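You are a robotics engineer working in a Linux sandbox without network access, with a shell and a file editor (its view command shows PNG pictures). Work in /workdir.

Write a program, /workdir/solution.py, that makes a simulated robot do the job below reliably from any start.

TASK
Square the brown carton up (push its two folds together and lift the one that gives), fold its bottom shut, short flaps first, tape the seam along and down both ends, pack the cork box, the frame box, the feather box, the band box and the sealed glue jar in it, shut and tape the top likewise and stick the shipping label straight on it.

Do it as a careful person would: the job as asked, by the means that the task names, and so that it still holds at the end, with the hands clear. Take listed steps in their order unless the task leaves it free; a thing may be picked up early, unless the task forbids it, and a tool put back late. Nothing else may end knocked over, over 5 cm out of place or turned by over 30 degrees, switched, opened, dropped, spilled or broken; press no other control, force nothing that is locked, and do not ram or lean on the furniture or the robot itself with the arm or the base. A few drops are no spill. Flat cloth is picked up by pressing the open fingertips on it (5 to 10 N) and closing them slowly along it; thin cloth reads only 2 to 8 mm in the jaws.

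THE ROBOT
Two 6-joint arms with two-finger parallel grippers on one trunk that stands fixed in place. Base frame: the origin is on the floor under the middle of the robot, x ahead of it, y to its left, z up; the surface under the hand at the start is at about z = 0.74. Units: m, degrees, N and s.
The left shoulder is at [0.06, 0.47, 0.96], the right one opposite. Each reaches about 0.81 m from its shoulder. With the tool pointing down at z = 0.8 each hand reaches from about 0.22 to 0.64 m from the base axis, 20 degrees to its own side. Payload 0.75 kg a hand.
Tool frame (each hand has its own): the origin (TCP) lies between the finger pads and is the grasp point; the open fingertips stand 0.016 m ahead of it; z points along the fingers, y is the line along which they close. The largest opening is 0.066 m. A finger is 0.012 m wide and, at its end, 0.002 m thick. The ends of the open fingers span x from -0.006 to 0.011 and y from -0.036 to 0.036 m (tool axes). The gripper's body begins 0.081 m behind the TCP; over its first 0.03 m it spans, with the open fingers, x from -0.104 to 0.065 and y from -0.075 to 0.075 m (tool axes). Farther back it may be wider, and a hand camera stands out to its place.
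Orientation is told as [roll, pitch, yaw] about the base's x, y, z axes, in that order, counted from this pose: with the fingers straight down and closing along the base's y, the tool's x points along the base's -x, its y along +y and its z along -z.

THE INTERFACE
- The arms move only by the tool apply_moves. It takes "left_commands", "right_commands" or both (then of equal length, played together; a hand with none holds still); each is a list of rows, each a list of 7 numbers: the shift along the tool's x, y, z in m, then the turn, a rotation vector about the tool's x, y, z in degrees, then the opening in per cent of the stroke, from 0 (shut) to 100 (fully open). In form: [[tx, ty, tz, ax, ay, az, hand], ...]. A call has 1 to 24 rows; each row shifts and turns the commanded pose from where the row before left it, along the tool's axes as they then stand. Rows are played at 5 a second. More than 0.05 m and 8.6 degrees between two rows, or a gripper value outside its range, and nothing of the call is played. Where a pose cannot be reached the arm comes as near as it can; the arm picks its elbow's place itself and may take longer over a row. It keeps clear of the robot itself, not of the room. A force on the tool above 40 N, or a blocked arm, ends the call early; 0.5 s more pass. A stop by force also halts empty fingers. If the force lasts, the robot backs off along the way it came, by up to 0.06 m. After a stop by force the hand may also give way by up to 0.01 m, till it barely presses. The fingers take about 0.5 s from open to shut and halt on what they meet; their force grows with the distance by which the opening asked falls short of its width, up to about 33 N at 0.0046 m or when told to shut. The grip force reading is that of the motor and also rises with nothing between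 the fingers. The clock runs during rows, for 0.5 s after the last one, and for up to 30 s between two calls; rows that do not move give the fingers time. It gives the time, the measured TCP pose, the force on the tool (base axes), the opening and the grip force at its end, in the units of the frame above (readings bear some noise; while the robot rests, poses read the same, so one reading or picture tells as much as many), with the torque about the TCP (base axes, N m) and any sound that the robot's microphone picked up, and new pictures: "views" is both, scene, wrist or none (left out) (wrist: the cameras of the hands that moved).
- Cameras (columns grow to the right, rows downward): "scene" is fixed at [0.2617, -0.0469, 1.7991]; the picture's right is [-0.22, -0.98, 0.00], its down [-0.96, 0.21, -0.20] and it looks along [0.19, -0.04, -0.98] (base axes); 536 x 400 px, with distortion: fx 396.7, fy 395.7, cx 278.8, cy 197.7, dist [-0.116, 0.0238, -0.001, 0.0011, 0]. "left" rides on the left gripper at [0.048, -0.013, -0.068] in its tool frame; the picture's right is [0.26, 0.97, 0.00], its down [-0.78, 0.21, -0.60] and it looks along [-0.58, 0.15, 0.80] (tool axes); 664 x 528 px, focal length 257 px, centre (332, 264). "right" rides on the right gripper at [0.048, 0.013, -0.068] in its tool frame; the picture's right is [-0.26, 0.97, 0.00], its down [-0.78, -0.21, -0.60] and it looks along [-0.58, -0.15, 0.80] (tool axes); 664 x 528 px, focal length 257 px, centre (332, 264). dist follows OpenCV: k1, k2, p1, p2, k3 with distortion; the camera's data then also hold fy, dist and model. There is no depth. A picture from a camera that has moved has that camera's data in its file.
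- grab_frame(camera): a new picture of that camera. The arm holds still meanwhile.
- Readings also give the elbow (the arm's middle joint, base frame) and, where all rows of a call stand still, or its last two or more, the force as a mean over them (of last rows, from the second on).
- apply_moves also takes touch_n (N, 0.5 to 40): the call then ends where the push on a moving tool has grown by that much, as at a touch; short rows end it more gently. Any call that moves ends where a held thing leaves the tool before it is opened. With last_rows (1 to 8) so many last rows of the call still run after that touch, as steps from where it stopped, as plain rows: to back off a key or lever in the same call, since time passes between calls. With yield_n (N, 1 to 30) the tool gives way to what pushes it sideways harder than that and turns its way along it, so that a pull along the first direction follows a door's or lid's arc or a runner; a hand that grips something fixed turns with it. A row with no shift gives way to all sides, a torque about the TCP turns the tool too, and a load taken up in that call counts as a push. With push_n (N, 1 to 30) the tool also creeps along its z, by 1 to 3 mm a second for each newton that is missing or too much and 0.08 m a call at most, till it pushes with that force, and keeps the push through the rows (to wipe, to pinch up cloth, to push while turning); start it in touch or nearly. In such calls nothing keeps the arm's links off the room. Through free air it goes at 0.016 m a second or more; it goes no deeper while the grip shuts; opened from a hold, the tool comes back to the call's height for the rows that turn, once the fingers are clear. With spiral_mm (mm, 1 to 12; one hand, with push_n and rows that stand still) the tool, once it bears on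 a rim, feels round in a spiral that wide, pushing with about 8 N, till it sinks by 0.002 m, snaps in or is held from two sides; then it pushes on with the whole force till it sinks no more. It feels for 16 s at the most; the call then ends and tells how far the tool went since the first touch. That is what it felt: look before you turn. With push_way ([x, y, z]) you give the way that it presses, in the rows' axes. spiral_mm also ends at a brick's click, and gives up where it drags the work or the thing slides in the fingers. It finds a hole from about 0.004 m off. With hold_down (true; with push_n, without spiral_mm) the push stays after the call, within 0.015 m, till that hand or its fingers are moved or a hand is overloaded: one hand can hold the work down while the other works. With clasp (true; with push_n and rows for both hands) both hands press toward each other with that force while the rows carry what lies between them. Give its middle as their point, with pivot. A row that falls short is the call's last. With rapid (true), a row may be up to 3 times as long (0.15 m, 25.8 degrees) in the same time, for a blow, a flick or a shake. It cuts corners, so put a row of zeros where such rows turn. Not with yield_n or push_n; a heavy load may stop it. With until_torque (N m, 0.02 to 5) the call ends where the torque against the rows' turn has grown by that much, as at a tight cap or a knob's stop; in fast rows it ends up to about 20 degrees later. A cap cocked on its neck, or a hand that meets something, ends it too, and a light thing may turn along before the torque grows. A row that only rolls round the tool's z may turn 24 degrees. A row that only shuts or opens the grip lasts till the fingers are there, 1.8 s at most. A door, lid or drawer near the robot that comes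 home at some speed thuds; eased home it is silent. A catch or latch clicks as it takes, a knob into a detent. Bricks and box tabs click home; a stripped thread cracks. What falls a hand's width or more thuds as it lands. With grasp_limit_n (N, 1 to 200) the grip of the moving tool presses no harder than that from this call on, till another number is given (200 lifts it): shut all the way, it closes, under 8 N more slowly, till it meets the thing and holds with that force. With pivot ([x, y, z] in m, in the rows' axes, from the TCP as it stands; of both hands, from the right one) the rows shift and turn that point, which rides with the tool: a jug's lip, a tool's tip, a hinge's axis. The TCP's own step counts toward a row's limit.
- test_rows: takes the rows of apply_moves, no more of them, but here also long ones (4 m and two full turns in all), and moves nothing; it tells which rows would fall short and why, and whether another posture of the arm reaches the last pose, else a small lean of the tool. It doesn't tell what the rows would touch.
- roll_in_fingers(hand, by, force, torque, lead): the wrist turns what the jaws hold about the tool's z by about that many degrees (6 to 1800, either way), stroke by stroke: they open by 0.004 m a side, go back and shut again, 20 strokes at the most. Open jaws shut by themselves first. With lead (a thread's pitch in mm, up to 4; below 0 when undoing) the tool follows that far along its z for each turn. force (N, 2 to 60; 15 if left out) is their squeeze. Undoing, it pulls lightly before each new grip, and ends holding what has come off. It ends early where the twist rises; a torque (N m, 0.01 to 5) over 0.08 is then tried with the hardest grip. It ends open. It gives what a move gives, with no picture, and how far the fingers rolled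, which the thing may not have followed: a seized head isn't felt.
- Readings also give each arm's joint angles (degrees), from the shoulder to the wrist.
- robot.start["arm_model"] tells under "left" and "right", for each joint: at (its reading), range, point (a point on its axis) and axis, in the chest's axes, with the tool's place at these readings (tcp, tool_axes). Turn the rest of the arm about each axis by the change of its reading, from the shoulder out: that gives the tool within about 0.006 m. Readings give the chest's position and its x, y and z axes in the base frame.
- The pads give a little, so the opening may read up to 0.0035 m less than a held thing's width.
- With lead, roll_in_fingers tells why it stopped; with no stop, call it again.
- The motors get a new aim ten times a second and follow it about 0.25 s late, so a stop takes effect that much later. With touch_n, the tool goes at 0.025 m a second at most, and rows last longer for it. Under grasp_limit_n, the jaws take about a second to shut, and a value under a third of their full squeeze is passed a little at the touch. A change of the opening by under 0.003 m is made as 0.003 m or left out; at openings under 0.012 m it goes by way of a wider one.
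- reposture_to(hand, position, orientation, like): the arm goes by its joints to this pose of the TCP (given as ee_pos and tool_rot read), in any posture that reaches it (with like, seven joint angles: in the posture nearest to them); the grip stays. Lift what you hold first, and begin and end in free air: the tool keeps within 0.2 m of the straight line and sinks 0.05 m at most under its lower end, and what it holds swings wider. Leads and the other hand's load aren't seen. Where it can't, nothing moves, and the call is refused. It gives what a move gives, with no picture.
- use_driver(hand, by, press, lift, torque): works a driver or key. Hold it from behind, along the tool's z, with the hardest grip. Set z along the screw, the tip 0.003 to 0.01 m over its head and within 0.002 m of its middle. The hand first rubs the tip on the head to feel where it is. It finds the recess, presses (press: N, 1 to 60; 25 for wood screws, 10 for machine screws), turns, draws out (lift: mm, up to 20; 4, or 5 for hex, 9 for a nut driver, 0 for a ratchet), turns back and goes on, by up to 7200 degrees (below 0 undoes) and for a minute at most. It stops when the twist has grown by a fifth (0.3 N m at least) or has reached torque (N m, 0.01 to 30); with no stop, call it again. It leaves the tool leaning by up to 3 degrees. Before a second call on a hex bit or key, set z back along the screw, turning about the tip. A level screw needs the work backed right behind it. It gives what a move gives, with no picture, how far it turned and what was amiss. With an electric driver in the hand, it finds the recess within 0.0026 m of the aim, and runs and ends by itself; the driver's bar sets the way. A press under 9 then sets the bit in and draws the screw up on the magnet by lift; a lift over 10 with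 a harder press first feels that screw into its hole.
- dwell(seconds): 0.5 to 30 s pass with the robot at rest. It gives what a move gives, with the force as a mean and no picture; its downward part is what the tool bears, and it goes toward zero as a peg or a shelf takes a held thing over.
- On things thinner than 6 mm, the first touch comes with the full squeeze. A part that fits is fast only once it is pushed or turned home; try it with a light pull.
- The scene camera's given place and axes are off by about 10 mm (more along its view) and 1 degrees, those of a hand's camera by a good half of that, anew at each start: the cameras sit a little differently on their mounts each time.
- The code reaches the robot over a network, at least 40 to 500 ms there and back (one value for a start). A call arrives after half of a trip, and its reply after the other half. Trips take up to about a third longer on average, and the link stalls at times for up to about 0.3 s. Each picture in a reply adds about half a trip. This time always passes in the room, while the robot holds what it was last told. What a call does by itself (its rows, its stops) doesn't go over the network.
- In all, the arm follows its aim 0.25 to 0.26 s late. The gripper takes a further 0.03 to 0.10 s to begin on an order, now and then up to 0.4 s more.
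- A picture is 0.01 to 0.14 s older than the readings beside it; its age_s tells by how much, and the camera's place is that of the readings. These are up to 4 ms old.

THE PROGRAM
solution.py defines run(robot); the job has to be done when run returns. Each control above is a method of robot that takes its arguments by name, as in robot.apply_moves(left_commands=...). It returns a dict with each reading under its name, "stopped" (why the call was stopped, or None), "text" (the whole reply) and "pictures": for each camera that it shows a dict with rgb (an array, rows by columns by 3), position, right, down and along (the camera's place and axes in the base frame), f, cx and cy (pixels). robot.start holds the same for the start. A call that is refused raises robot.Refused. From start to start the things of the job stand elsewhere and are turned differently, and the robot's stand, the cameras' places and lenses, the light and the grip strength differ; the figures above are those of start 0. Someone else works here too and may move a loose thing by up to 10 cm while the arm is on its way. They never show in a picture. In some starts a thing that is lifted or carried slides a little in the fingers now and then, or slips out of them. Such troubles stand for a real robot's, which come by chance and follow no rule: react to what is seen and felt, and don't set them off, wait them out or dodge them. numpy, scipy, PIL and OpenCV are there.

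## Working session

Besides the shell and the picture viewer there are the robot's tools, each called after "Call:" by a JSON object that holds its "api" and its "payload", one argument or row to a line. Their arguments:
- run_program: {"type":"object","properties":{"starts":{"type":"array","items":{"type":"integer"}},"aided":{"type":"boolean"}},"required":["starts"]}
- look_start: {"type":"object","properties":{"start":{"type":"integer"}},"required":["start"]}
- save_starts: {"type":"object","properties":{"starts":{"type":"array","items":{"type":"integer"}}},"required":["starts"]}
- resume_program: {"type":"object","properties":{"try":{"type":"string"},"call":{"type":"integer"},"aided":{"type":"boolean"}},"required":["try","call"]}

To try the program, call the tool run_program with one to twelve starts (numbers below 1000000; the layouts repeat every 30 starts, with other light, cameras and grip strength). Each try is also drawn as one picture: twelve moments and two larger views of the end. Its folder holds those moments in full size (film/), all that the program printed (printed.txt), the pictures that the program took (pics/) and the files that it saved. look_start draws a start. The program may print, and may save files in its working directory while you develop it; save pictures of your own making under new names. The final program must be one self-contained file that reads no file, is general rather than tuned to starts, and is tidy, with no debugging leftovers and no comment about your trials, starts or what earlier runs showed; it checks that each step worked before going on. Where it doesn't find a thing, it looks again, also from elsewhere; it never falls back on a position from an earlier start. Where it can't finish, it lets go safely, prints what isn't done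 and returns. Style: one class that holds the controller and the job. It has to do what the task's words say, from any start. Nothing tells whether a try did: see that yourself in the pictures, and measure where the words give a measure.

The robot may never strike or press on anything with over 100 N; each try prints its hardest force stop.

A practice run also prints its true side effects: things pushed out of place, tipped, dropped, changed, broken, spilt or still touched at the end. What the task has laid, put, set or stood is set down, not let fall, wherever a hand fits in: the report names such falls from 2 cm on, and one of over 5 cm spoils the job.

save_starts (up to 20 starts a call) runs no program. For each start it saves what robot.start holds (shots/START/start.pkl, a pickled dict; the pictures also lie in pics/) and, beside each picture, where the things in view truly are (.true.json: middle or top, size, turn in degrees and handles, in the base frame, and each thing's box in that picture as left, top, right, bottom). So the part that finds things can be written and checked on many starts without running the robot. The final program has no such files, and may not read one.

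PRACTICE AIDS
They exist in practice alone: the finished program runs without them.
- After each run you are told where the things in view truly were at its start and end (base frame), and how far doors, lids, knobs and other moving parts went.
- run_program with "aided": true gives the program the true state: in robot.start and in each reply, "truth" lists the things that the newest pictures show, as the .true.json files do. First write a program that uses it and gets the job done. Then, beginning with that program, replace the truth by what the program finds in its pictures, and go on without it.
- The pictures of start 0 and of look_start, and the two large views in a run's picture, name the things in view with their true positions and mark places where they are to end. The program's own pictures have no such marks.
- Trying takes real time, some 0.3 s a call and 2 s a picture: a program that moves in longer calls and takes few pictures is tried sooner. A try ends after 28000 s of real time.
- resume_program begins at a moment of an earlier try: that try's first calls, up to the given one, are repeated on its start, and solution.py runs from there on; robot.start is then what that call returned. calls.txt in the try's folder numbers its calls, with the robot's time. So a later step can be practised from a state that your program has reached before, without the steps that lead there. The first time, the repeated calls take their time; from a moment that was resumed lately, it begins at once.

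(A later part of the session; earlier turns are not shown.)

View /workdir/tmp/a.png

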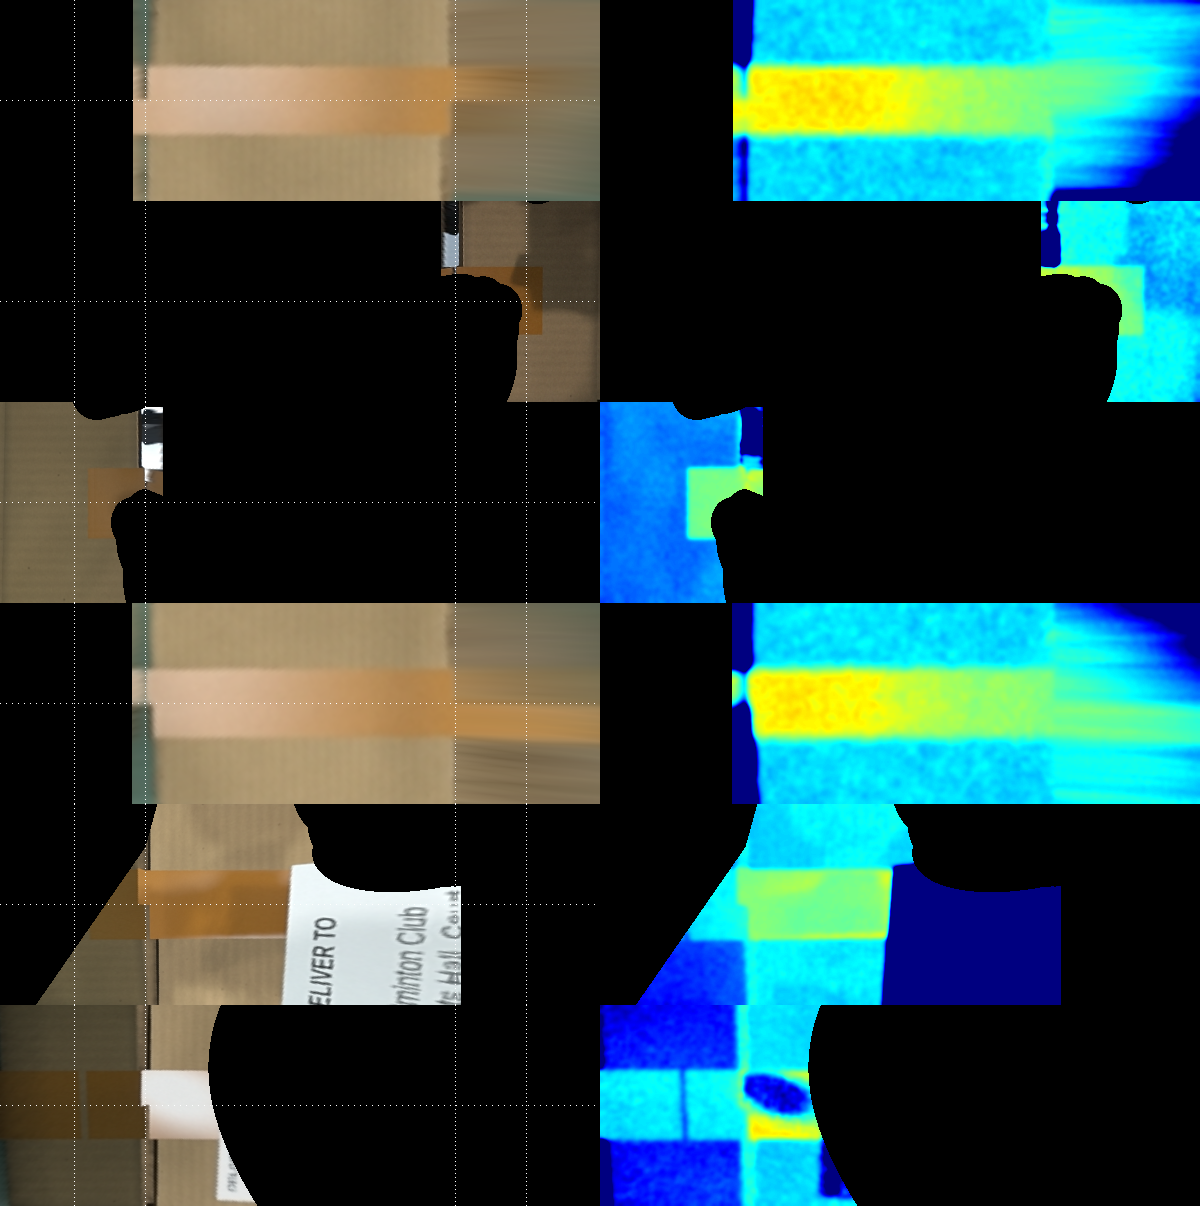

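```bash
cd /workdir && wc -l src/*.py && cat src/00_head.py src/10_geom.py src/20_shapes.py
```

```text
    26 src/00_head.py
   159 src/10_geom.py
   180 src/20_shapes.py
   137 src/30_image.py
   311 src/40_motion.py
   243 src/50_vision.py
   124 src/60_goods.py
   171 src/70_setup.py
   139 src/72_stand.py
   187 src/74_shut.py
   114 src/76_pack.py
    95 src/78_label.py
     8 src/90_run.py
    91 src/dev.py
  1985 total
"""Squares a flat carton up, tapes its bottom, packs it, tapes its top and labels it.

Lengths are in metres, angles in degrees, forces in newtons; poses are 4 x 4 matrices in the base frame.
"""
import functools
import itertools
import re

import cv2
import numpy as np
from scipy import sparse
from scipy.sparse.csgraph import connected_components
from scipy.spatial.transform import Rotation

LEFT, RIGHT = HANDS = ('left', 'right')
SIDE, OTHER = {LEFT: 1, RIGHT: -1}, {LEFT: RIGHT, RIGHT: LEFT}
X, Y, Z = np.eye(3)

# The arms.
UPPER_ARM, FOREARM, HAND, ELBOW_OFFSET = 0.30585, 0.3, 0.1997, 11.228
LIMITS = np.array([[-175, -104, 2, -175, -105, -175], [175, 70, 178, 175, 126, 175]])
STIFFNESS = np.array([3.3, 4.6, 6.0, 1.1, 3.0, 0.35])  # N m per degree
STROKE = 0.066
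FINGER_SPHERES = 20
FINGERTIP = np.array([0.004, 0.0, 0.016])


def vec(*values):
    return np.array(values, float)


def norm(v, **options):
    return np.linalg.norm(v, axis=-1, **options)


def unit(v):
    return v / np.maximum(norm(v, keepdims=True), 1e-12)


def sin(angle):
    return np.sin(np.radians(angle))


def cos(angle):
    return np.cos(np.radians(angle))


def atan(y, x):
    return np.degrees(np.arctan2(y, x))


def wrap(angle, period=360):
    return (angle + period / 2) % period - period / 2


def heading(angle):
    return vec(cos(angle), sin(angle), 0)


def turn(axis, angle):
    """Pose (or stack of poses) turned about a unit axis."""
    cross = np.zeros((4, 4))
    cross[:3, :3] = [[0, -axis[2], axis[1]], [axis[2], 0, -axis[0]], [-axis[1], axis[0], 0]]
    angle = np.asarray(angle, float)[..., None, None]
    return np.eye(4) + sin(angle) * cross + (1 - cos(angle)) * (cross @ cross)


def shift(offset):
    pose = np.eye(4)
    pose[:3, 3] = offset
    return pose


def motion(step):
    """Pose from a shift and a rotation vector."""
    pose = shift(step[:3])
    pose[:3, :3] = Rotation.from_rotvec(step[3:6], degrees=True).as_matrix()
    return pose


def between(start, end):
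    """Shift and rotation vector that lead from one pose to another, in the first one's axes."""
    change = np.linalg.solve(start, end)
    return np.r_[change[:3, 3], Rotation.from_matrix(change[:3, :3]).as_rotvec(degrees=True)]


def apply(pose, points):
    return np.asarray(points) @ pose[:3, :3].T + pose[:3, 3]


def axes(z, y, origin=(0, 0, 0)):
    """Pose with the given z axis and its y axis as near to the given one as it can be."""
    z = unit(z)
    y = unit(y - z * (y @ z))
    pose = shift(origin)
    pose[:3, :3] = np.column_stack([np.cross(y, z), y, z])
    return pose


def bearing(way):
    return atan(way[1], way[0])


def pointing(azimuth, slope, roll=0.0):
    """A tool that points that way and that far down; without roll its fingers close level."""
    return turn(Z, azimuth) @ turn(Y, 90 + slope) @ turn(Z, roll)


def tip_at(point, attitude, beside=0.0):
    """Tool pose that puts the fingertips' middle, or a place `beside` it in the tool's axes, at a point."""
    return shift(point) @ attitude @ shift(-FINGERTIP - beside)


def tip_on(point, attitude, way):
    """Tool pose in which the shut fingertips, coming along `way`, just touch a point."""
    return tip_at(point, attitude, np.clip(4 * way @ attitude[:3, :3], -1, 1) * (0.005, 0.002, 0))


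def raised(pose, height):
    return shift(height * Z) @ pose


def line(start, end, pace=0.03, swing=7.0, count=None):
    """Evenly spaced poses after `start`, up to `end`."""
    step = between(start, end)
    count = count or max(1, int(np.ceil(max(norm(step[:3]) / pace, norm(step[3:]) / swing))))
    return [start @ motion(step * k / count) for k in range(1, count + 1)]


def eased(start, path):
    """The path with its last step drawn out, so that the hand comes to rest gently."""
    before = path[-2] if len(path) > 1 else start
    step = between(before, path[-1])
    if norm(step[:3]) < 0.008 and norm(step[3:]) < 2:
        return list(path)
    return [*path[:-1], before @ motion(0.6 * step), before @ motion(0.9 * step), path[-1]]


def shoulder(hand):
    return vec(0.06, 0.47 * SIDE[hand], 0.96)


def forward(hand, q):
    """Tool pose, elbow and wrist at joint angles (or a stack of them)."""
    q1, q2, q3, q4, q5, q6 = np.moveaxis(q, -1, 0)
    sense = -SIDE[hand]
    waist = turn(Z, sense * q1)
    elbow = shoulder(hand) + (waist @ turn(Y, q2 + ELBOW_OFFSET))[..., :3, 2] * UPPER_ARM
    forearm = waist @ turn(Y, q2 + q3 - 90)
    wrist = elbow + forearm[..., :3, 0] * FOREARM
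    tool = forearm @ turn(X, sense * q4) @ turn(Y, q5) @ turn(X, sense * q6) @ turn(Y, 90)
    tool[..., :3, 3] = wrist + tool[..., :3, 2] * HAND
    return tool, elbow, wrist


def inverse(hand, tool, bend):
    """Joint angles for tool poses, with the wrist bent down (1) or up (-1); NaN where out of reach."""
    sense = -SIDE[hand]
    arm = tool[..., :3, 3] - tool[..., :3, 2] * HAND - shoulder(hand)
    span = norm(arm)
    span = np.where((span < UPPER_ARM + FOREARM) & (span > 0.05), span, np.nan)
    waist = atan(arm[..., 1], arm[..., 0])
    rise = np.degrees(np.arccos((UPPER_ARM ** 2 + span ** 2 - FOREARM ** 2) / (2 * UPPER_ARM * span)))
    inner = np.degrees(np.arccos((UPPER_ARM ** 2 + FOREARM ** 2 - span ** 2) / (2 * UPPER_ARM * FOREARM)))
    q2 = atan(norm(arm[..., :2]), arm[..., 2]) - rise - ELBOW_OFFSET
    q3 = 180 - inner + ELBOW_OFFSET
    m = turn(Y, 90 - q2 - q3) @ turn(Z, -waist) @ tool @ turn(Y, -90)
    q4 = atan(bend * m[..., 1, 0], -bend * m[..., 2, 0])
    q5 = bend * np.degrees(np.arccos(np.clip(m[..., 0, 0], -1, 1)))
    q6 = atan(bend * m[..., 0, 1], bend * m[..., 0, 2])
    return np.stack([sense * waist, q2, q3, sense * q4, q5, sense * q6], -1)


def leeway(q):
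    """How far postures are from the joints' ends and from a straight elbow or wrist, roughly in degrees."""
    ends = np.minimum(q - LIMITS[0], LIMITS[1] - q).min(-1)
    return np.nan_to_num(np.minimum(ends, np.minimum(0.7 * (q[..., 2] - 22), 1.5 * np.abs(q[..., 4]) - 8)), nan=-99)


def jacobian(hand, q):
    """Shift (m) and turn (rad) of the tool for each radian of each joint."""
    tool, nudged = forward(hand, q)[0], forward(hand, q + 0.01 * np.eye(6))[0]
    spin = nudged[:, :3, :3] @ tool[:3, :3].T
    return np.c_[nudged[:, :3, 3] - tool[:3, 3], spin[:, 2, 1], spin[:, 0, 2], spin[:, 1, 0]].T / np.radians(0.01)


def block(centre, size):
    """A box, as the matrix that maps the cube from -1 to 1 onto it."""
    return shift(centre) @ np.diag([*np.divide(size, 2), 1])


def drum(centre, radius, height, count=8):
    """An upright cylinder made of boxes."""
    slab = block((0, 0, 0), (2 * radius, 2 * radius * np.tan(np.pi / 2 / count), height))
    return shift(centre) @ turn(Z, np.arange(count) * 180 / count) @ slab


def edge_points(boxes, spacing):
    """Points along the edges of boxes: for each its box, its place in the cube and its edge's axis."""
    index, places, along = [], [], []
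    for k, axis in itertools.product(range(len(boxes)), range(3)):
        count = int(np.ceil(2 * norm(boxes[k, :3, axis]) / spacing))
        grid = np.meshgrid((2 * np.arange(count) + 1) / count - 1, (-1, 1), (-1, 1))
        places.append(np.roll(np.reshape(grid, (3, -1)).T, axis, 1))
        index += [k] * 4 * count
        along += [axis] * 4 * count
    return np.array(index), np.c_[np.vstack(places), np.ones(len(index))], np.array(along)


def on_boxes(boxes, index, places):
    return np.einsum('nij,nj->ni', boxes[index, :3], places)


def wireframe(boxes, spacing=0.025):
    """Evenly thinned points on the edges of boxes."""
    points = on_boxes(boxes, *edge_points(boxes, spacing / 3)[:2])
    points = points[np.argsort(-norm(points - points.mean(0)))]
    return points[np.unique(np.round(points / spacing), axis=0, return_index=True)[1]]


def distance(points, boxes):
    """Signed distance of each point from each box."""
    half = np.linalg.norm(boxes[:, :3, :3], axis=1)
    ways = boxes[:, :3, :3] / half[:, None]
    local = np.tensordot(points, ways, (-1, 1)) - np.einsum('ki,kij->kj', boxes[:, :3, 3], ways)
    beyond = np.abs(local) - half
    return norm(np.maximum(beyond, 0)) + np.minimum(beyond.max(-1), 0)


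def cast(origin, rays, boxes):
    """How far each ray runs, in its own lengths, till it meets one of the boxes."""
    back = np.linalg.inv(boxes)
    start = back[:, :3, :3] @ origin + back[:, :3, 3]
    way = np.tensordot(rays, back[:, :3, :3], (-1, 2)) + 1e-12
    enter, leave = ((-np.sign(way) - start) / way).max(-1), ((np.sign(way) - start) / way).min(-1)
    return np.where((enter < leave) & (enter > 0), enter, np.inf).min(-1)


def hand_spheres(opening):
    """Spheres (x, y, z, radius) that fill the fingers, their rail, the cameras and the wrist."""
    finger = [(0.004, 0.004, 0.0, 0.009), (-0.009, 0.007, -0.001, 0.011), (-0.024, 0.01, -0.003, 0.015),
              (-0.044, 0.013, -0.008, 0.02), (-0.064, 0.013, -0.006, 0.01)]
    spheres = [(x, side * (opening / 2 + r), z, r) for z, r, *xs in finger for x in xs for side in (1, -1)]
    spheres += [(x, y, -0.092, 0.016) for y in np.linspace(-0.06, 0.06, 7) for x in (-0.01, 0.01)]
    spheres += [(0.05, 0, -0.082, 0.02), (-0.05, 0, -0.13, 0.018)]
    spheres += [(x, y, z, 0.02) for x, z in ((-0.1, -0.115), (-0.08, -0.128), (-0.105, -0.135))
                for y in (-0.008, 0.008)]
    return np.array(spheres + [(-0.008, 0, z, 0.036) for z in (-0.125, -0.16, -0.2)])


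def arm_spheres(hand, q, carried):
    """Centres and radii of spheres round an arm and what it carries, for a stack of postures."""
    tool, elbow, wrist = forward(hand, q)
    centres = carried[:, :3] @ np.swapaxes(tool[:, :3, :3], 1, 2) + tool[:, None, :3, 3]
    links = [np.linspace(wrist, elbow, 8, axis=1), np.linspace(elbow, shoulder(hand), 6, axis=1)]
    return np.concatenate([centres, *links], 1), np.r_[carried[:, 3], np.full(14, 0.04)]


# Colours as ranges of hue, saturation and value, once the picture is balanced on the table's green.
TABLE_GREEN = vec(0.3825, 0.5, 0.435)
COLOURS = {
    'table': ((115, 175), (0.13, 0.34), (0.12, 9)),
    'card': ((25, 52), (0.27, 1), (0.1, 9)),
    'tape': ((22, 41), (0.54, 1), (0.1, 9)),
    'red': ((-15, 15), (0.35, 1), (0.1, 9)),
    'yellow': ((42, 62), (0.42, 1), (0.1, 9)),
    'green': ((120, 160), (0.35, 1), (0.08, 9)),
    'blue': ((200, 230), (0.36, 1), (0.1, 9)),
    'white': ((-180, 360), (-1, 0.12), (0.36, 9)),
}

# The things of the job, each in its own frame.
CARTON, GUN, LABEL, FEEDER = 'carton', 'tape gun', 'shipping label', 'label feeder'
CORKS, FRAMES, FEATHERS, BANDS, JAR = 'cork box', 'frame box', 'feather box', 'band box', 'glue jar'
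GOODS = {CORKS: ('blue', vec(0.084, 0.055, 0.027)), FRAMES: ('green', vec(0.095, 0.042, 0.04)),
         FEATHERS: ('yellow', vec(0.09, 0.05, 0.03)), BANDS: ('red', vec(0.06, 0.045, 0.029)),
         JAR: ('white', vec(0.044, 0.044, 0.038))}
SHAPES = {name: {colour: block((0, 0, 0), size)[None]} for name, (colour, size) in GOODS.items()}
SHAPES[JAR] = {'white': drum((0, 0, 0), 0.022, 0.038)}
SHAPES[LABEL] = {'white': block((0, 0, 0), (0.114, 0.076, 0.0004))[None]}
SHAPES[FEEDER] = {None: block((0.027, 0, -0.0385), (0.118, 0.12, 0.074))[None]}
# The gun's origin is the middle of its roller; x runs from the handle to the roller, y toward the roll.
SHAPES[GUN] = {
    'tape': drum((-0.107, 0.0595, 0), 0.0537, 0.049, 14),
    'red': np.array([block((-0.2305, 0.0315, 0), (0.129, 0.022, 0.028)),
                     block((-0.2305, 0.0315, 0), (0.129, 0.019, 0.031)),
                     *drum((-0.107, 0.0595, 0.024), 0.0367, 0.002, 10)]),
    None: np.array([block((-0.03, 0.01, 0), (0.085, 0.045, 0.05))]),
}
RESTING = {GUN: 0.029, LABEL: 0.075, CARTON: 0.006, **{name: size[2] / 2 for name, (_, size) in GOODS.items()}}
ROLLER = 0.0125
GUN_GRASP = shift((-0.186, 0.0315, -0.009)) @ pointing(0, 50, 180)

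# The carton's x runs along its length and its z toward the end that is being worked on.
LENGTH, WIDTH, BOARD, FLAP = 0.21, 0.15, 0.0035, 0.0755
LONG_HINGE, SHORT_HINGE = 0.0505, 0.047
END, FACE = LENGTH / 2 + BOARD, LONG_HINGE + BOARD / 2
# The flaps that each hand works on.
LONG_FLAP, SHORT_FLAP = {LEFT: 0, RIGHT: 2}, {LEFT: 1, RIGHT: 3}

# Where both arms reach all sides of the carton.
WORK_SPOT, WORK_YAW, TIPPING_YAW = vec(0.39, -0.13), 143, -72
# Where the right hand reaches into it both ways round, and each thing's place in it: x, y, layer and yaw.
PACKING_SPOT, PACKING_YAW = vec(0.38, -0.19), 100
SLOTS = {CORKS: (-0.032, -0.027, 0, 90), FEATHERS: (0.03, -0.025, 0, 90), BANDS: (-0.033, 0.046, 0, 0),
         JAR: (0.024, 0.047, 0, 0), FRAMES: (0, -0.022, 0.029, 90)}
# Azimuth, slope and roll with which the left hand fits between the table and the opening carton.
PIN_HOLDS = ((-15, 42, 70), (-25, 39, 60), (-30, 36, 50))


def wall_frame(skew, k):
    """The middle of a wall, with x along it and y inward; `skew` is the angle between the walls."""
    middle = (1 if k in (1, 2) else -1) * (LENGTH * X if k % 2 else WIDTH * heading(skew)) / 2
    return shift(middle) @ turn(Z, 180 * (k // 2) + skew * (k % 2)) @ shift(-BOARD / 2 * Y)


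def flap_frame(skew, k, fold, end=1):
    """The middle of a flap's hinge, turned inward with the flap."""
    return wall_frame(skew, k) @ shift(end * (SHORT_HINGE if k % 2 else LONG_HINGE) * Z) @ turn(X, -end * fold)


def carton_panels(bends):
    """Walls and flaps; `bends` holds the angle between the walls, then the four upper and four lower folds."""
    panels = []
    for k, (span, hinge) in enumerate([(LENGTH, LONG_HINGE), (WIDTH, SHORT_HINGE)] * 2):
        panels.append(wall_frame(bends[0], k) @ block((0, 0, 0), (span, BOARD, 2 * hinge)))
        for end, fold in ((1, bends[1 + k]), (-1, bends[5 + k])):
            panels.append(flap_frame(bends[0], k, fold, end) @ block(end * FLAP / 2 * Z, (span - 0.004, BOARD, FLAP)))
    return np.array(panels)


def edge_grasp(along, lean, roll, depth=0.03, tilt=0.0):
    """The tool on a flap's free edge, in the flap's frame; it leans along the flap and tilts outward from it."""
    return tip_at((along, 0, FLAP - depth), turn(X, tilt) @ turn(Y, 180 + lean) @ turn(Z, roll))


def before_edge(grasp):
    """Where the tool waits before it takes a flap."""
    tip = apply(grasp, FINGERTIP)
    return shift((tip[0], 0, FLAP + 0.016)) @ turn(X, 57 * grasp[1, 2]) @ shift(-tip) @ grasp


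def label_grasp(swing, side):
    """The tool on the label's free end, swung round in the plane of the pads."""
    return tip_at((-0.045, 0, 0), pointing(0, 25, 90 * side) @ turn(Y, swing * side))


# The ways of the label's held end, off the feeder and on to the carton.
PEELING = ((0, 0, 0), (-0.02, 0, 0.008), (-0.04, 0, 0.03), (-0.06, 0, 0.11))
LAYING = ((0.023, 0, 0.1), (0.023, 0, 0.064), (0.012, 0, 0.045), (0.004, 0, 0.025), (0.001, 0, 0.012))

CELL = 0.005
GRID = np.stack(np.meshgrid(np.arange(0.15, 0.85, CELL), np.arange(-0.8, 0.55, CELL), 0, indexing='ij'), -1)[:, :, 0]
CORNERS = np.array(list(itertools.product((-1, 1), repeat=3)))
# How far a thing may be from where it is thought to be: shift, turn, then the carton's bends.
ON_TABLE = (0.03, 0.03, 0, 0, 0, 15)
LYING = (0.03, 0.03, 0.01, 0, 0, 15, 15, *[3] * 8)
STANDING = (0.03, 0.03, 0.001, 0, 0, 10, 3, *[8] * 4)
INSIDE = (0.01, 0.01, 0.003, 3, 5, 10)
HANGING = (0.02, 0.02, 0.01, 4, 4, 8, 15, *[3] * 8)


def first(items):
    return items[0]
```

```bash
cd /workdir && cat src/30_image.py src/40_motion.py
```

```text
def project(view, points):
    """Pixels of points in a view; NaN for those well outside its field."""
    local = (points - view['pose'][:3, 3]) @ view['pose'][:3, :3]
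    flat = local[..., :2] / np.where(local[..., 2:] > 0.01, local[..., 2:], np.nan)
    x, y = flat[..., 0], flat[..., 1]
    k1, k2, p1, p2, k3 = view['lens']
    r = np.where(x * x + y * y < 4, x * x + y * y, np.nan)
    gain = 1 + r * (k1 + r * (k2 + r * k3))
    bent = np.stack([x * gain + 2 * p1 * x * y + p2 * (r + 2 * x * x),
                     y * gain + 2 * p2 * x * y + p1 * (r + 2 * y * y)], -1)
    return bent * view['matrix'].diagonal()[:2] + view['matrix'][:2, 2]


def unproject(view, pixels):
    """Points at unit depth, in the camera's axes, for pixels."""
    flat = cv2.undistortPoints(np.asarray(pixels, float).reshape(-1, 1, 2), view['matrix'], view['lens'])[:, 0]
    return np.c_[flat, np.ones(len(flat))]


def sample(image, pixels):
    """An image's values at a 2-D array of pixels."""
    return cv2.remap(image, np.nan_to_num(pixels).astype(np.float32), None, cv2.INTER_LINEAR,
                     borderMode=cv2.BORDER_REPLICATE)


def tinted(view, colour):
    """How surely each pixel has a colour, from 0 to 1."""
    if colour not in view:
        balanced = cv2.GaussianBlur((view['rgb'] * view['gains']).astype(np.float32), (0, 0), 0.6)
        hsv = cv2.cvtColor(balanced, cv2.COLOR_RGB2HSV)
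        hsv[..., 0] = (hsv[..., 0] + 60) % 360 - 60
        low, high = np.array(COLOURS[colour], np.float32).T
        inside = np.minimum(hsv - low, high - hsv) / np.float32([4, 0.04, 0.04])
        view[colour] = np.clip(inside.min(-1) + 0.5, 0, 1)
    return view[colour]


def in_sight(view, points, screens):
    """Which points lie in the picture with neither an arm nor one of the boxes `screens` before them."""
    pixels, eye = project(view, points), view['pose'][:3, 3]
    seen = ((pixels > 3) & (pixels < np.subtract(view['rgb'].shape[1::-1], 4))).all(-1)
    centres, radii = view['arms']
    rays = points[seen] - eye
    along = unit(rays) @ (centres - eye).T
    hidden = (along > 0) & (along < norm(rays)[:, None]) & (norm(centres - eye) ** 2 - along ** 2 < radii ** 2)
    seen[seen] = ~hidden.any(1) & (cast(eye, rays, screens) > 1 - 0.003 / norm(rays))
    return seen


def outline(view, boxes, samples, screens):
    """Those edge points that lie on the boxes' visible outline: indices, pixels and outward normals."""
    index, places, along = samples
    points, eye = on_boxes(boxes, index, places), view['pose'][:3, 3]
    chosen = np.flatnonzero(in_sight(view, points, screens))
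    points, ways = points[chosen], unit(boxes[index[chosen], :3, along[chosen]])
    across = unit(np.cross(points - eye, ways)) * 0.0002
    free, free_behind = (np.isinf(cast(eye, points + sign * across - eye, boxes)) for sign in (1, -1))
    pixels = project(view, points)
    normals = unit((project(view, points + 0.0002 * ways) - pixels)[:, ::-1] * (1, -1))
    outward = np.sign(((project(view, points + across) - pixels) * normals).sum(1)) * np.where(free, 1, -1)
    keep = free != free_behind
    return chosen[keep], pixels[keep], (normals * outward[:, None])[keep]


def nearest_edges(view, colour, pixels, normals, reach):
    """How far along each normal the patch of a colour ends, in pixels, and how clear that end is."""
    steps = np.arange(-reach - 3, reach + 3.1, 0.5)
    track = pixels[:, None] + steps[:, None] * normals[:, None]
    rgb = sample(view['rgb'], track).astype(np.float32)
    member = cv2.blur(sample(tinted(view, colour), track), (3, 1))
    slope = norm(rgb[:, 2:] - rgb[:, :-2])
    contrast = np.minimum(norm(rgb[:, 9:-3] - rgb[:, 3:-9]) / 15, 1)
    clarity = member[:, 3:-9] * (1 - 0.7 * member[:, 9:-3]) * contrast
    best = np.argmax(clarity * np.exp(-0.7 * (steps[6:-6] / reach) ** 2), 1)
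    rows, window = np.arange(len(best)), best[:, None] + 6 + np.arange(-4, 5)
    weights = slope[rows[:, None], window - 1] ** 4 + 1e-6
    return (weights * steps[window]).sum(1) / weights.sum(1), clarity[rows, best]


def top_view(views, colour, height, screens):
    """How surely each cell of GRID has a colour at a height, over the views that see it."""
    points = GRID + height * Z
    seen = [in_sight(view, points.reshape(-1, 3), screens).reshape(GRID.shape[:2]) for view in views]
    votes = [sample(tinted(view, colour), project(view, points)) for view in views]
    return np.sum(np.multiply(seen, votes), 0) / np.maximum(np.sum(seen, 0), 1)


def footprint(boxes, radius=64):
    """The cells that boxes cover, seen from above, round the origin in the middle."""
    image = np.zeros((2 * radius + 1,) * 2, np.float32)
    for box in boxes:
        cv2.fillConvexPoly(image, cv2.convexHull(np.int32(apply(box, CORNERS)[:, 1::-1] / CELL + radius + 0.5)), 1)
    return image


def feature_tracks(views):
    """Features seen in three or more views: the view, the track and the ray of each sighting."""
    spots, looks, links = [], [], []
    for view in views:
        detector = cv2.SIFT_create(1500, contrastThreshold=0.02, enable_precise_upscale=True)
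        keys, look = detector.detectAndCompute(cv2.cvtColor(view['rgb'], cv2.COLOR_RGB2GRAY), None)
        spots.append(unproject(view, [key.pt for key in keys]))
        looks.append(np.sqrt(look / look.sum(1, keepdims=True)))
    first = np.cumsum([0] + [len(s) for s in spots])
    for i, j in itertools.combinations(range(len(views)), 2):
        likeness = looks[i] @ looks[j].T
        match, rows = likeness.argmax(1), np.arange(len(likeness))
        best = likeness[rows, match]
        mutual = best >= likeness.max(0)[match]
        likeness[rows, match] = 0
        pairs = rows[mutual & (1 - best < 0.56 * (1 - likeness.max(1))) & (norm(spots[i] - spots[j][match]) > 0.01)]
        if len(pairs) >= 15:
            _, fits = cv2.findEssentialMat(spots[i][pairs, :2], spots[j][match[pairs], :2], np.eye(3),
                                           cv2.RANSAC, 0.999, 0.004)
            if fits is not None and fits.sum() >= 15:
                pairs = pairs[fits[:, 0] > 0]
                links.append([first[i] + pairs, first[j] + match[pairs]])
    if len(links) < len(views):
        raise RuntimeError('the cameras see too little to check their places')
    ends = np.hstack(links)
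    track = connected_components(sparse.coo_matrix((np.ones(ends.shape[1]), ends), (first[-1],) * 2))[1]
    seen_in = np.repeat(np.arange(len(views)), np.diff(first))
    counts = sparse.coo_matrix((np.ones(len(track)), (track, seen_in))).toarray()
    keep = ((counts.sum(1) >= 3) & (counts.max(1) == 1))[track]
    return seen_in[keep], np.unique(track[keep], return_inverse=True)[1], unit(np.vstack(spots))[keep]


def triangulate(cameras, track, rays, weights):
    """The tracks' points, and for each sighting its miss (rad) and its distance."""
    gather = sparse.csr_matrix((weights, (track, np.arange(len(track)))))
    eyes, ways = cameras[:, :3, 3], np.einsum('nij,nj->ni', cameras[:, :3, :3], rays)
    across = np.eye(3) - 0.99999 * ways[:, :, None] * ways[:, None]
    pull = gather @ np.einsum('nij,nj->ni', across, eyes + ways)
    points = np.linalg.solve((gather @ across.reshape(-1, 9)).reshape(-1, 3, 3), pull[..., None])[..., 0]
    return points, unit(points[track] - eyes) - ways, norm(points[track] - eyes)


class CartonPacker:
    """Drives both arms, keeps track of the things on the table and does the job."""

    def __init__(self, robot):
        self.robot = robot
        self.reply = robot.start
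        self.random = np.random.default_rng(0)
        # What the calibration finds.
        self.offset = {hand: np.zeros(6) for hand in HANDS}
        self.base = {hand: np.eye(4) for hand in HANDS}
        self.mount = {camera: np.eye(4) for camera in (*HANDS, 'scene')}
        self.gains = {camera: np.ones(3) / 255 for camera in self.mount}
        # What each arm has been told.
        self.sent = {hand: self.read_pose(hand) for hand in HANDS}
        self.aim = {hand: self.joints(hand) for hand in HANDS}
        self.drift, self.strain, self.bias = ({hand: np.zeros(6) for hand in HANDS} for _ in range(3))
        self.force = {hand: np.zeros(3) for hand in HANDS}
        self.opening = {hand: STROKE for hand in HANDS}
        self.sounds = ''
        # The room.
        self.table = 0.74
        self.edges = vec(0.2, 0.3)
        self.fixtures = [block((0, 0, 0.796), (0.36, 1.2, 0.062))]
        self.unknown = [block((0.6, 0, 0.8), (0.8, 2, 0.12)), block((0.85, 0, 0.9), (0.34, 2, 0.3))]
        self.place = {}
        self.held = {}
        self.bends = np.r_[2.0, np.zeros(8)]
        self.size = {name: size for name, (_, size) in GOODS.items()}
        self.packed = []

    # ------------------------------------------------------------------ readings

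    def read_pose(self, hand):
        pose = shift(self.reply[hand + '_ee_pos'])
        pose[:3, :3] = Rotation.from_euler('xyz', self.reply[hand + '_tool_rot'], degrees=True).as_matrix()
        return pose @ turn(Y, 180)

    def joints(self, hand):
        """True joint angles; the pose reading is finer than the joint readings wherever the two agree."""
        coarse = np.delete(np.array(self.reply[hand + '_joint angles'], float), 2)
        fine = inverse(hand, self.read_pose(hand), 1 if coarse[4] > 0 else -1)
        return (fine if np.abs(fine - coarse).max() < 1 else coarse) + self.offset[hand]

    def tool(self, hand):
        """Where the tool truly is."""
        return self.base[hand] @ forward(hand, self.joints(hand))[0]

    def goal(self, hand):
        """Where the tool is meant to be."""
        return self.base[hand] @ forward(hand, self.aim[hand])[0]

    def posture(self, hand, poses, bend=None):
        return inverse(hand, np.linalg.inv(self.base[hand]) @ poses, bend or np.sign(self.aim[hand][4]))

    def gap(self, hand):
        return self.reply[hand + '_grip_width']

    # ------------------------------------------------------------------ moving

    def command(self, hand, q, force):
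        """The pose to send for the joints to rest at q with a force, despite their give and their friction."""
        tool, _, wrist = forward(hand, q)
        name, grip = self.held.get(hand, (None, None))
        lever = tool[:3, :3] @ (grip[:3, 3] if name == GUN else FINGERTIP)
        wrench = np.r_[force, np.cross(lever, force)]
        if name == GUN:
            wrench += 3 * np.r_[Z, np.cross(0.36 * lever, Z)]
        strain = jacobian(hand, q).T @ wrench / STIFFNESS + self.bias[hand]
        travel = q - self.aim[hand] + strain - self.strain[hand]
        self.aim[hand], self.strain[hand] = q, strain
        self.drift[hand] = np.clip(self.drift[hand] + travel / 0.15, -1, 1)
        stretch = norm(((wrist + tool[:3, 3]) / 2 - shoulder(hand))[:2]) - 0.4
        sag = vec(-0.2, -0.1 + 2.7 * stretch, 0.25, 0.55, 0.1, -0.2)
        friction = vec(0.1, 0.9 + 1.8 * stretch + 0.15 * (name == GUN), 0.35, 0.3, 0.35, 0.15)
        return forward(hand, q - self.offset[hand] + friction * self.drift[hand] - sag + strain)[0]

    def play(self, paths, forces=None, **options):
        """Leads hands through poses, five a second, with `forces` as their last push or one for each pose."""
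        count = max(map(len, paths.values()))
        postures = {hand: self.posture(hand, np.array([*path] + [path[-1]] * (count - len(path))))
                    for hand, path in paths.items()}
        for hand, q in postures.items():
            jump = np.abs(np.diff([self.aim[hand], *q], axis=0)).max()
            if not (((q > LIMITS[0] - 3) & (q < LIMITS[1] + 3)).all() and jump < 90):
                raise RuntimeError(f'the {hand} arm cannot reach')
        pushes = {hand: (forces or {}).get(hand, self.force[hand]) for hand in paths}
        pushes = {hand: push if push.ndim > 1 else np.linspace(self.force[hand], push, count + 1)[1:]
                  for hand, push in pushes.items()}
        rows = [{hand: self.sent[hand] for hand in paths}]
        for k in range(count):
            swing = max(np.abs(postures[hand][k] - self.aim[hand]).max() for hand in paths)
            last, poses = rows[-1], {hand: self.command(hand, postures[hand][k], pushes[hand][k]) for hand in paths}
            parts = max(int(swing / 13) + 1, *(len(line(last[hand], poses[hand], 0.045, 8)) for hand in paths))
            rows += [dict(zip(paths, row)) for row in zip(*(line(last[h], poses[h], count=parts) for h in paths))]
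        self.force.update({hand: push[-1] for hand, push in pushes.items()})
        self.send(rows[1:], **options)

    def send(self, rows, **options):
        """Sends poses as relative rows, in as many calls as it takes."""
        while rows:
            commands = {hand + '_commands': [] for hand in rows[0]}
            for row in rows[:24]:
                for hand, pose in row.items():
                    step = [*between(self.sent[hand], pose), 100 * min(self.opening[hand] / STROKE, 1)]
                    commands[hand + '_commands'].append([float(value) for value in step])
                    self.sent[hand] = pose
            self.reply = self.robot.apply_moves(**commands, **options)
            self.sounds += ' '.join(re.findall(r'heard:.*', self.reply['text']))
            stopped, last = self.reply['stopped'], re.search(r'row (\d+)', self.reply['text'])
            played = min(int(last[1]) if last else 24, len(rows))
            if stopped:
                self.sent = {hand: self.read_pose(hand) for hand in HANDS}
                if 'held thing' not in stopped or any(map(self.has_lost, HANDS)):
                    self.forget_aims()
                    raise RuntimeError(f'a move ended early ({stopped})')
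                # A flap that slides off the fingers is reported as a thing let go: carry on from there.
                onward = [line(self.sent[hand], pose, count=4) for hand, pose in rows[played - 1].items()]
                rows[played:played] = [dict(zip(rows[0], poses)) for poses in zip(*onward)]
            elif 'out of reach' in self.reply['text']:
                self.sent.update(rows[played - 1])
                self.forget_aims()
                raise RuntimeError('a pose is out of reach')
            rows = rows[played if stopped else 24:]

    def forget_aims(self):
        """Takes the arms as they stand."""
        for hand in HANDS:
            self.aim[hand], self.force[hand] = self.joints(hand), np.zeros(3)
            self.drift[hand], self.strain[hand], self.bias[hand] = np.zeros((3, 6))

    def clamped(self, hand):
        """Whether a hand that is told to shut has something between its fingers."""
        return self.opening[hand] == 0 and self.gap(hand) > 0.0006

    def has_lost(self, hand):
        name = self.held.get(hand, (None,))[0]
        return name is not None and self.gap(hand) < {LABEL: -1, CARTON: 0.0006}.get(name, 0.012)

    def go(self, hand, target, pace=0.03, swing=7.0, force=None):
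        start = self.goal(hand)
        self.play({hand: eased(start, line(start, target, pace, swing))}, None if force is None else {hand: force})

    def go_by(self, hand, offset, pace=0.03):
        self.go(hand, shift(offset) @ self.goal(hand), pace)

    def go_both(self, targets, pace=0.02, swing=6.0, forces=None):
        count = max(len(line(self.goal(hand), pose, pace, swing)) for hand, pose in targets.items())
        self.play({hand: line(self.goal(hand), pose, count=count) for hand, pose in targets.items()}, forces)

    def press(self, hand, force, rows=5):
        self.play({hand: [self.goal(hand)] * rows}, {hand: force})

    def grip(self, hand, opening, **options):
        self.opening[hand] = opening
        self.play({hand: [self.goal(hand)] * 3}, **options)

    def trim(self, *hands):
        """Makes up for what free arms stand off their aims."""
        for hand in hands:
            self.bias[hand] = np.clip(self.bias[hand] + self.aim[hand] - self.joints(hand), -2.5, 2.5)
        self.play({hand: [self.goal(hand)] * 2 for hand in hands})

    def wait(self, seconds):
        self.reply = self.robot.dwell(seconds=seconds)

    # ------------------------------------------------------------------ keeping clear

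    def pose_of(self, name):
        for hand, (held, grip) in self.held.items():
            if held == name:
                return self.tool(hand) @ grip
        return self.place[name]

    def parts(self, name, bends=None):
        """A thing's boxes by their colour, in its own frame."""
        return {'card': carton_panels(self.bends if bends is None else bends)} if name == CARTON else SHAPES[name]

    def body(self, name):
        return np.concatenate(list(self.parts(name).values()))

    def obstacles(self, skip=()):
        """The boxes of all that stands in the room, the carton's last."""
        names = sorted((name for name in self.place if name not in (*skip, *self.packed)), key=CARTON.__eq__)
        return np.concatenate([self.fixtures + self.unknown, *(self.pose_of(name) @ self.body(name) for name in names)])

    def carried(self, hand, opening=None):
        """Spheres round a hand and what it holds, in the tool's frame."""
        spheres = hand_spheres(self.opening[hand] if opening is None else opening)
        if hand in self.held:
            name, grip = self.held[hand]
            points = wireframe(grip @ self.body(name))
            spheres = np.vstack([spheres, np.c_[points, np.full(len(points), 0.002)]])
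        return spheres

    def gauge(self, hand, opening=None, skip=(), working=False):
        """A function that gives, for postures, the room to each obstacle, to the table and to the other arm.

        The fingers of a working hand may touch the table and the carton.
        """
        other = OTHER[hand]
        skip = [*skip, *(name for name, _ in self.held.values())]
        boxes, carried = self.obstacles(skip), self.carried(hand, opening)
        touchable = slice(len(self.obstacles([*skip, CARTON])), -1)
        (others,), other_radii = arm_spheres(other, self.aim[other][None], self.carried(other))

        def room(q):
            centres, radii = arm_spheres(hand, q, carried)
            squares = (centres ** 2).sum(-1)[..., None] + (others ** 2).sum(-1) - 2 * centres @ others.T
            apart = (np.sqrt(np.abs(squares)) - other_radii).min(-1) + (1 if other in skip else -0.008)
            gaps = np.dstack([distance(centres, boxes), centres[..., 2] - self.table, apart]) - radii[:, None]
            gaps[:, :FINGER_SPHERES, touchable] += working
            return gaps.min(1)
        return room

    def margins(self, hand, poses, skip):
        """The margin (degrees or millimetres) with which an open hand can come down on each of many poses."""
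        q = self.posture(hand, np.array([poses, raised(poses, 0.07)]), 1)
        margins, room = np.minimum(leeway(q).min(0), 20), self.gauge(hand, STROKE, skip, working=True)
        for k in zip(*np.nonzero(margins > 0)):
            margins[k] = min(margins[k], 1000 * room(q[(slice(None), *k)]).min())
        return margins

    def choose(self, hand, paths, costs=0.0, opening=None, skip=(), bend=1, enough=14):
        """Index and margin (degrees or millimetres) of the path that is easiest to reach and keeps clearest."""
        q = self.posture(hand, np.array(paths), bend)
        jumps = np.abs(np.diff(q, axis=1, prepend=q[:, :1])).max((1, 2))
        margins = np.where(jumps > 150, -99, np.minimum(leeway(q).min(1), enough))
        room, checked = self.gauge(hand, opening, skip, working=True), margins <= -99
        while True:
            k = np.argmax(np.minimum(margins, 10 * margins - 45) - costs)
            if checked[k]:
                return k, margins[k]
            margins[k], checked[k] = min(margins[k], 1000 * room(q[k]).min()), True

    def best(self, hand, options, path, cost=None, **settings):
        """The option, a tuple of arguments for `path` and `cost`, whose path suits a hand best."""
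        options = list(options)
        costs = np.array([cost(*option) if cost else 0 for option in options])
        k, margin = self.choose(hand, [path(*option) for option in options], costs, **settings)
        if margin < -4:
            raise RuntimeError(f'the {hand} hand has no room to work')
        return options[k]

    def route(self, hand, end):
        """Postures through which the arm gets to `end` with room to spare."""
        start, room = self.aim[hand], self.gauge(hand)
        ends = np.array([start, end])
        tight, tools = room(ends), forward(hand, ends)[0][:, :3, 3]

        def free(a, b):
            q = np.linspace(a, b, int(np.abs((b - a) * (1, 1, 1, 0.4, 0.5, 0.4)).max() / 2) + 2)
            away = norm(forward(hand, q)[0][:, None, :3, 3] - tools)
            need = np.minimum((tight - 0.003 + 0.12 * np.maximum(away[..., None] - 0.03, 0)).min(1), 0.03)
            return all((room(q[k::4]) > need[k::4]).all() for k in range(min(4, len(q))))

        if free(start, end):
            return [end]
        trees = [[[start]], [[end]]]
        for k in range(500):
            spread = vec(12, 10, 12, 15, 15, 20) * (0.5 + k / 100)
            via = start + (end - start) * self.random.choice([0, 0.5, 1]) + self.random.normal(size=6) * spread
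            via[1] -= spread[1]
            if leeway(via) < 4 or via[4] * start[4] < 0 or room(via[None]).min() < min(0.02, tight.min()):
                continue
            links = [next((branch + [via] for branch in tree[:1] + tree[:0:-1][:3] if free(branch[-1], via)), None)
                     for tree in trees]
            if all(links):
                return links[0][1:] + links[1][-2::-1]
            for tree, link in zip(trees, links):
                if link:
                    tree.append(link)
        raise RuntimeError(f'the {hand} arm finds no free way')

    def travel(self, hand, end):
        """Takes an arm through free air to a posture."""
        self.bias[hand] = np.zeros(6)
        if end[4] * self.aim[hand][4] < 0:
            aloft = vec(10, -20, 95, 0, -25 * np.sign(end[4]), 0)
            self.travel(hand, aloft)
            read = aloft * (1, 1, 1, 1, -1, 1) - self.offset[hand]
            self.sent[hand] = pose = forward(hand, read)[0]
            angles = Rotation.from_matrix((pose @ turn(Y, 180))[:3, :3]).as_euler('xyz', degrees=True)
            self.reply = self.robot.reposture_to(hand=hand, position=pose[:3, 3].tolist(),
                                                 orientation=angles.tolist(), like=np.insert(read, 2, 0).tolist())
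            self.aim[hand] = read + self.offset[hand]
        path, start = [], self.aim[hand]
        pace = 0.025 if hand in self.held else 0.038
        for stop in self.route(hand, end):
            poses = forward(hand, np.linspace(start, stop, 11))[0]
            steps = np.array([between(a, b) for a, b in zip(poses, poses[1:])]) * 10
            count = max(norm(steps[:, :3]).max() / pace, norm(steps[:, 3:]).max() / 7, np.abs(stop - start).max() / 12)
            poses = self.base[hand] @ forward(hand, np.linspace(start, stop, int(count) + 2))[0]
            path, start = path + eased(poses[0], poses[1:]), stop
        self.play({hand: path})

    def move(self, hand, target, opening=None, bend=1):
        """Takes a tool through free air to a pose."""
        end = self.posture(hand, target, bend)
        if leeway(end) < -3:
            raise RuntimeError(f'the {hand} arm cannot reach')
        if opening is not None:
            self.opening[hand] = opening
        self.travel(hand, end)

    def park(self, *hands):
        for hand in hands:
            rest = shift((0.3, 0.6 * SIDE[hand], 1.05)) @ pointing(0, 90)
            if norm(between(self.goal(hand), rest)) > 0.01:
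                self.move(hand, rest)
```

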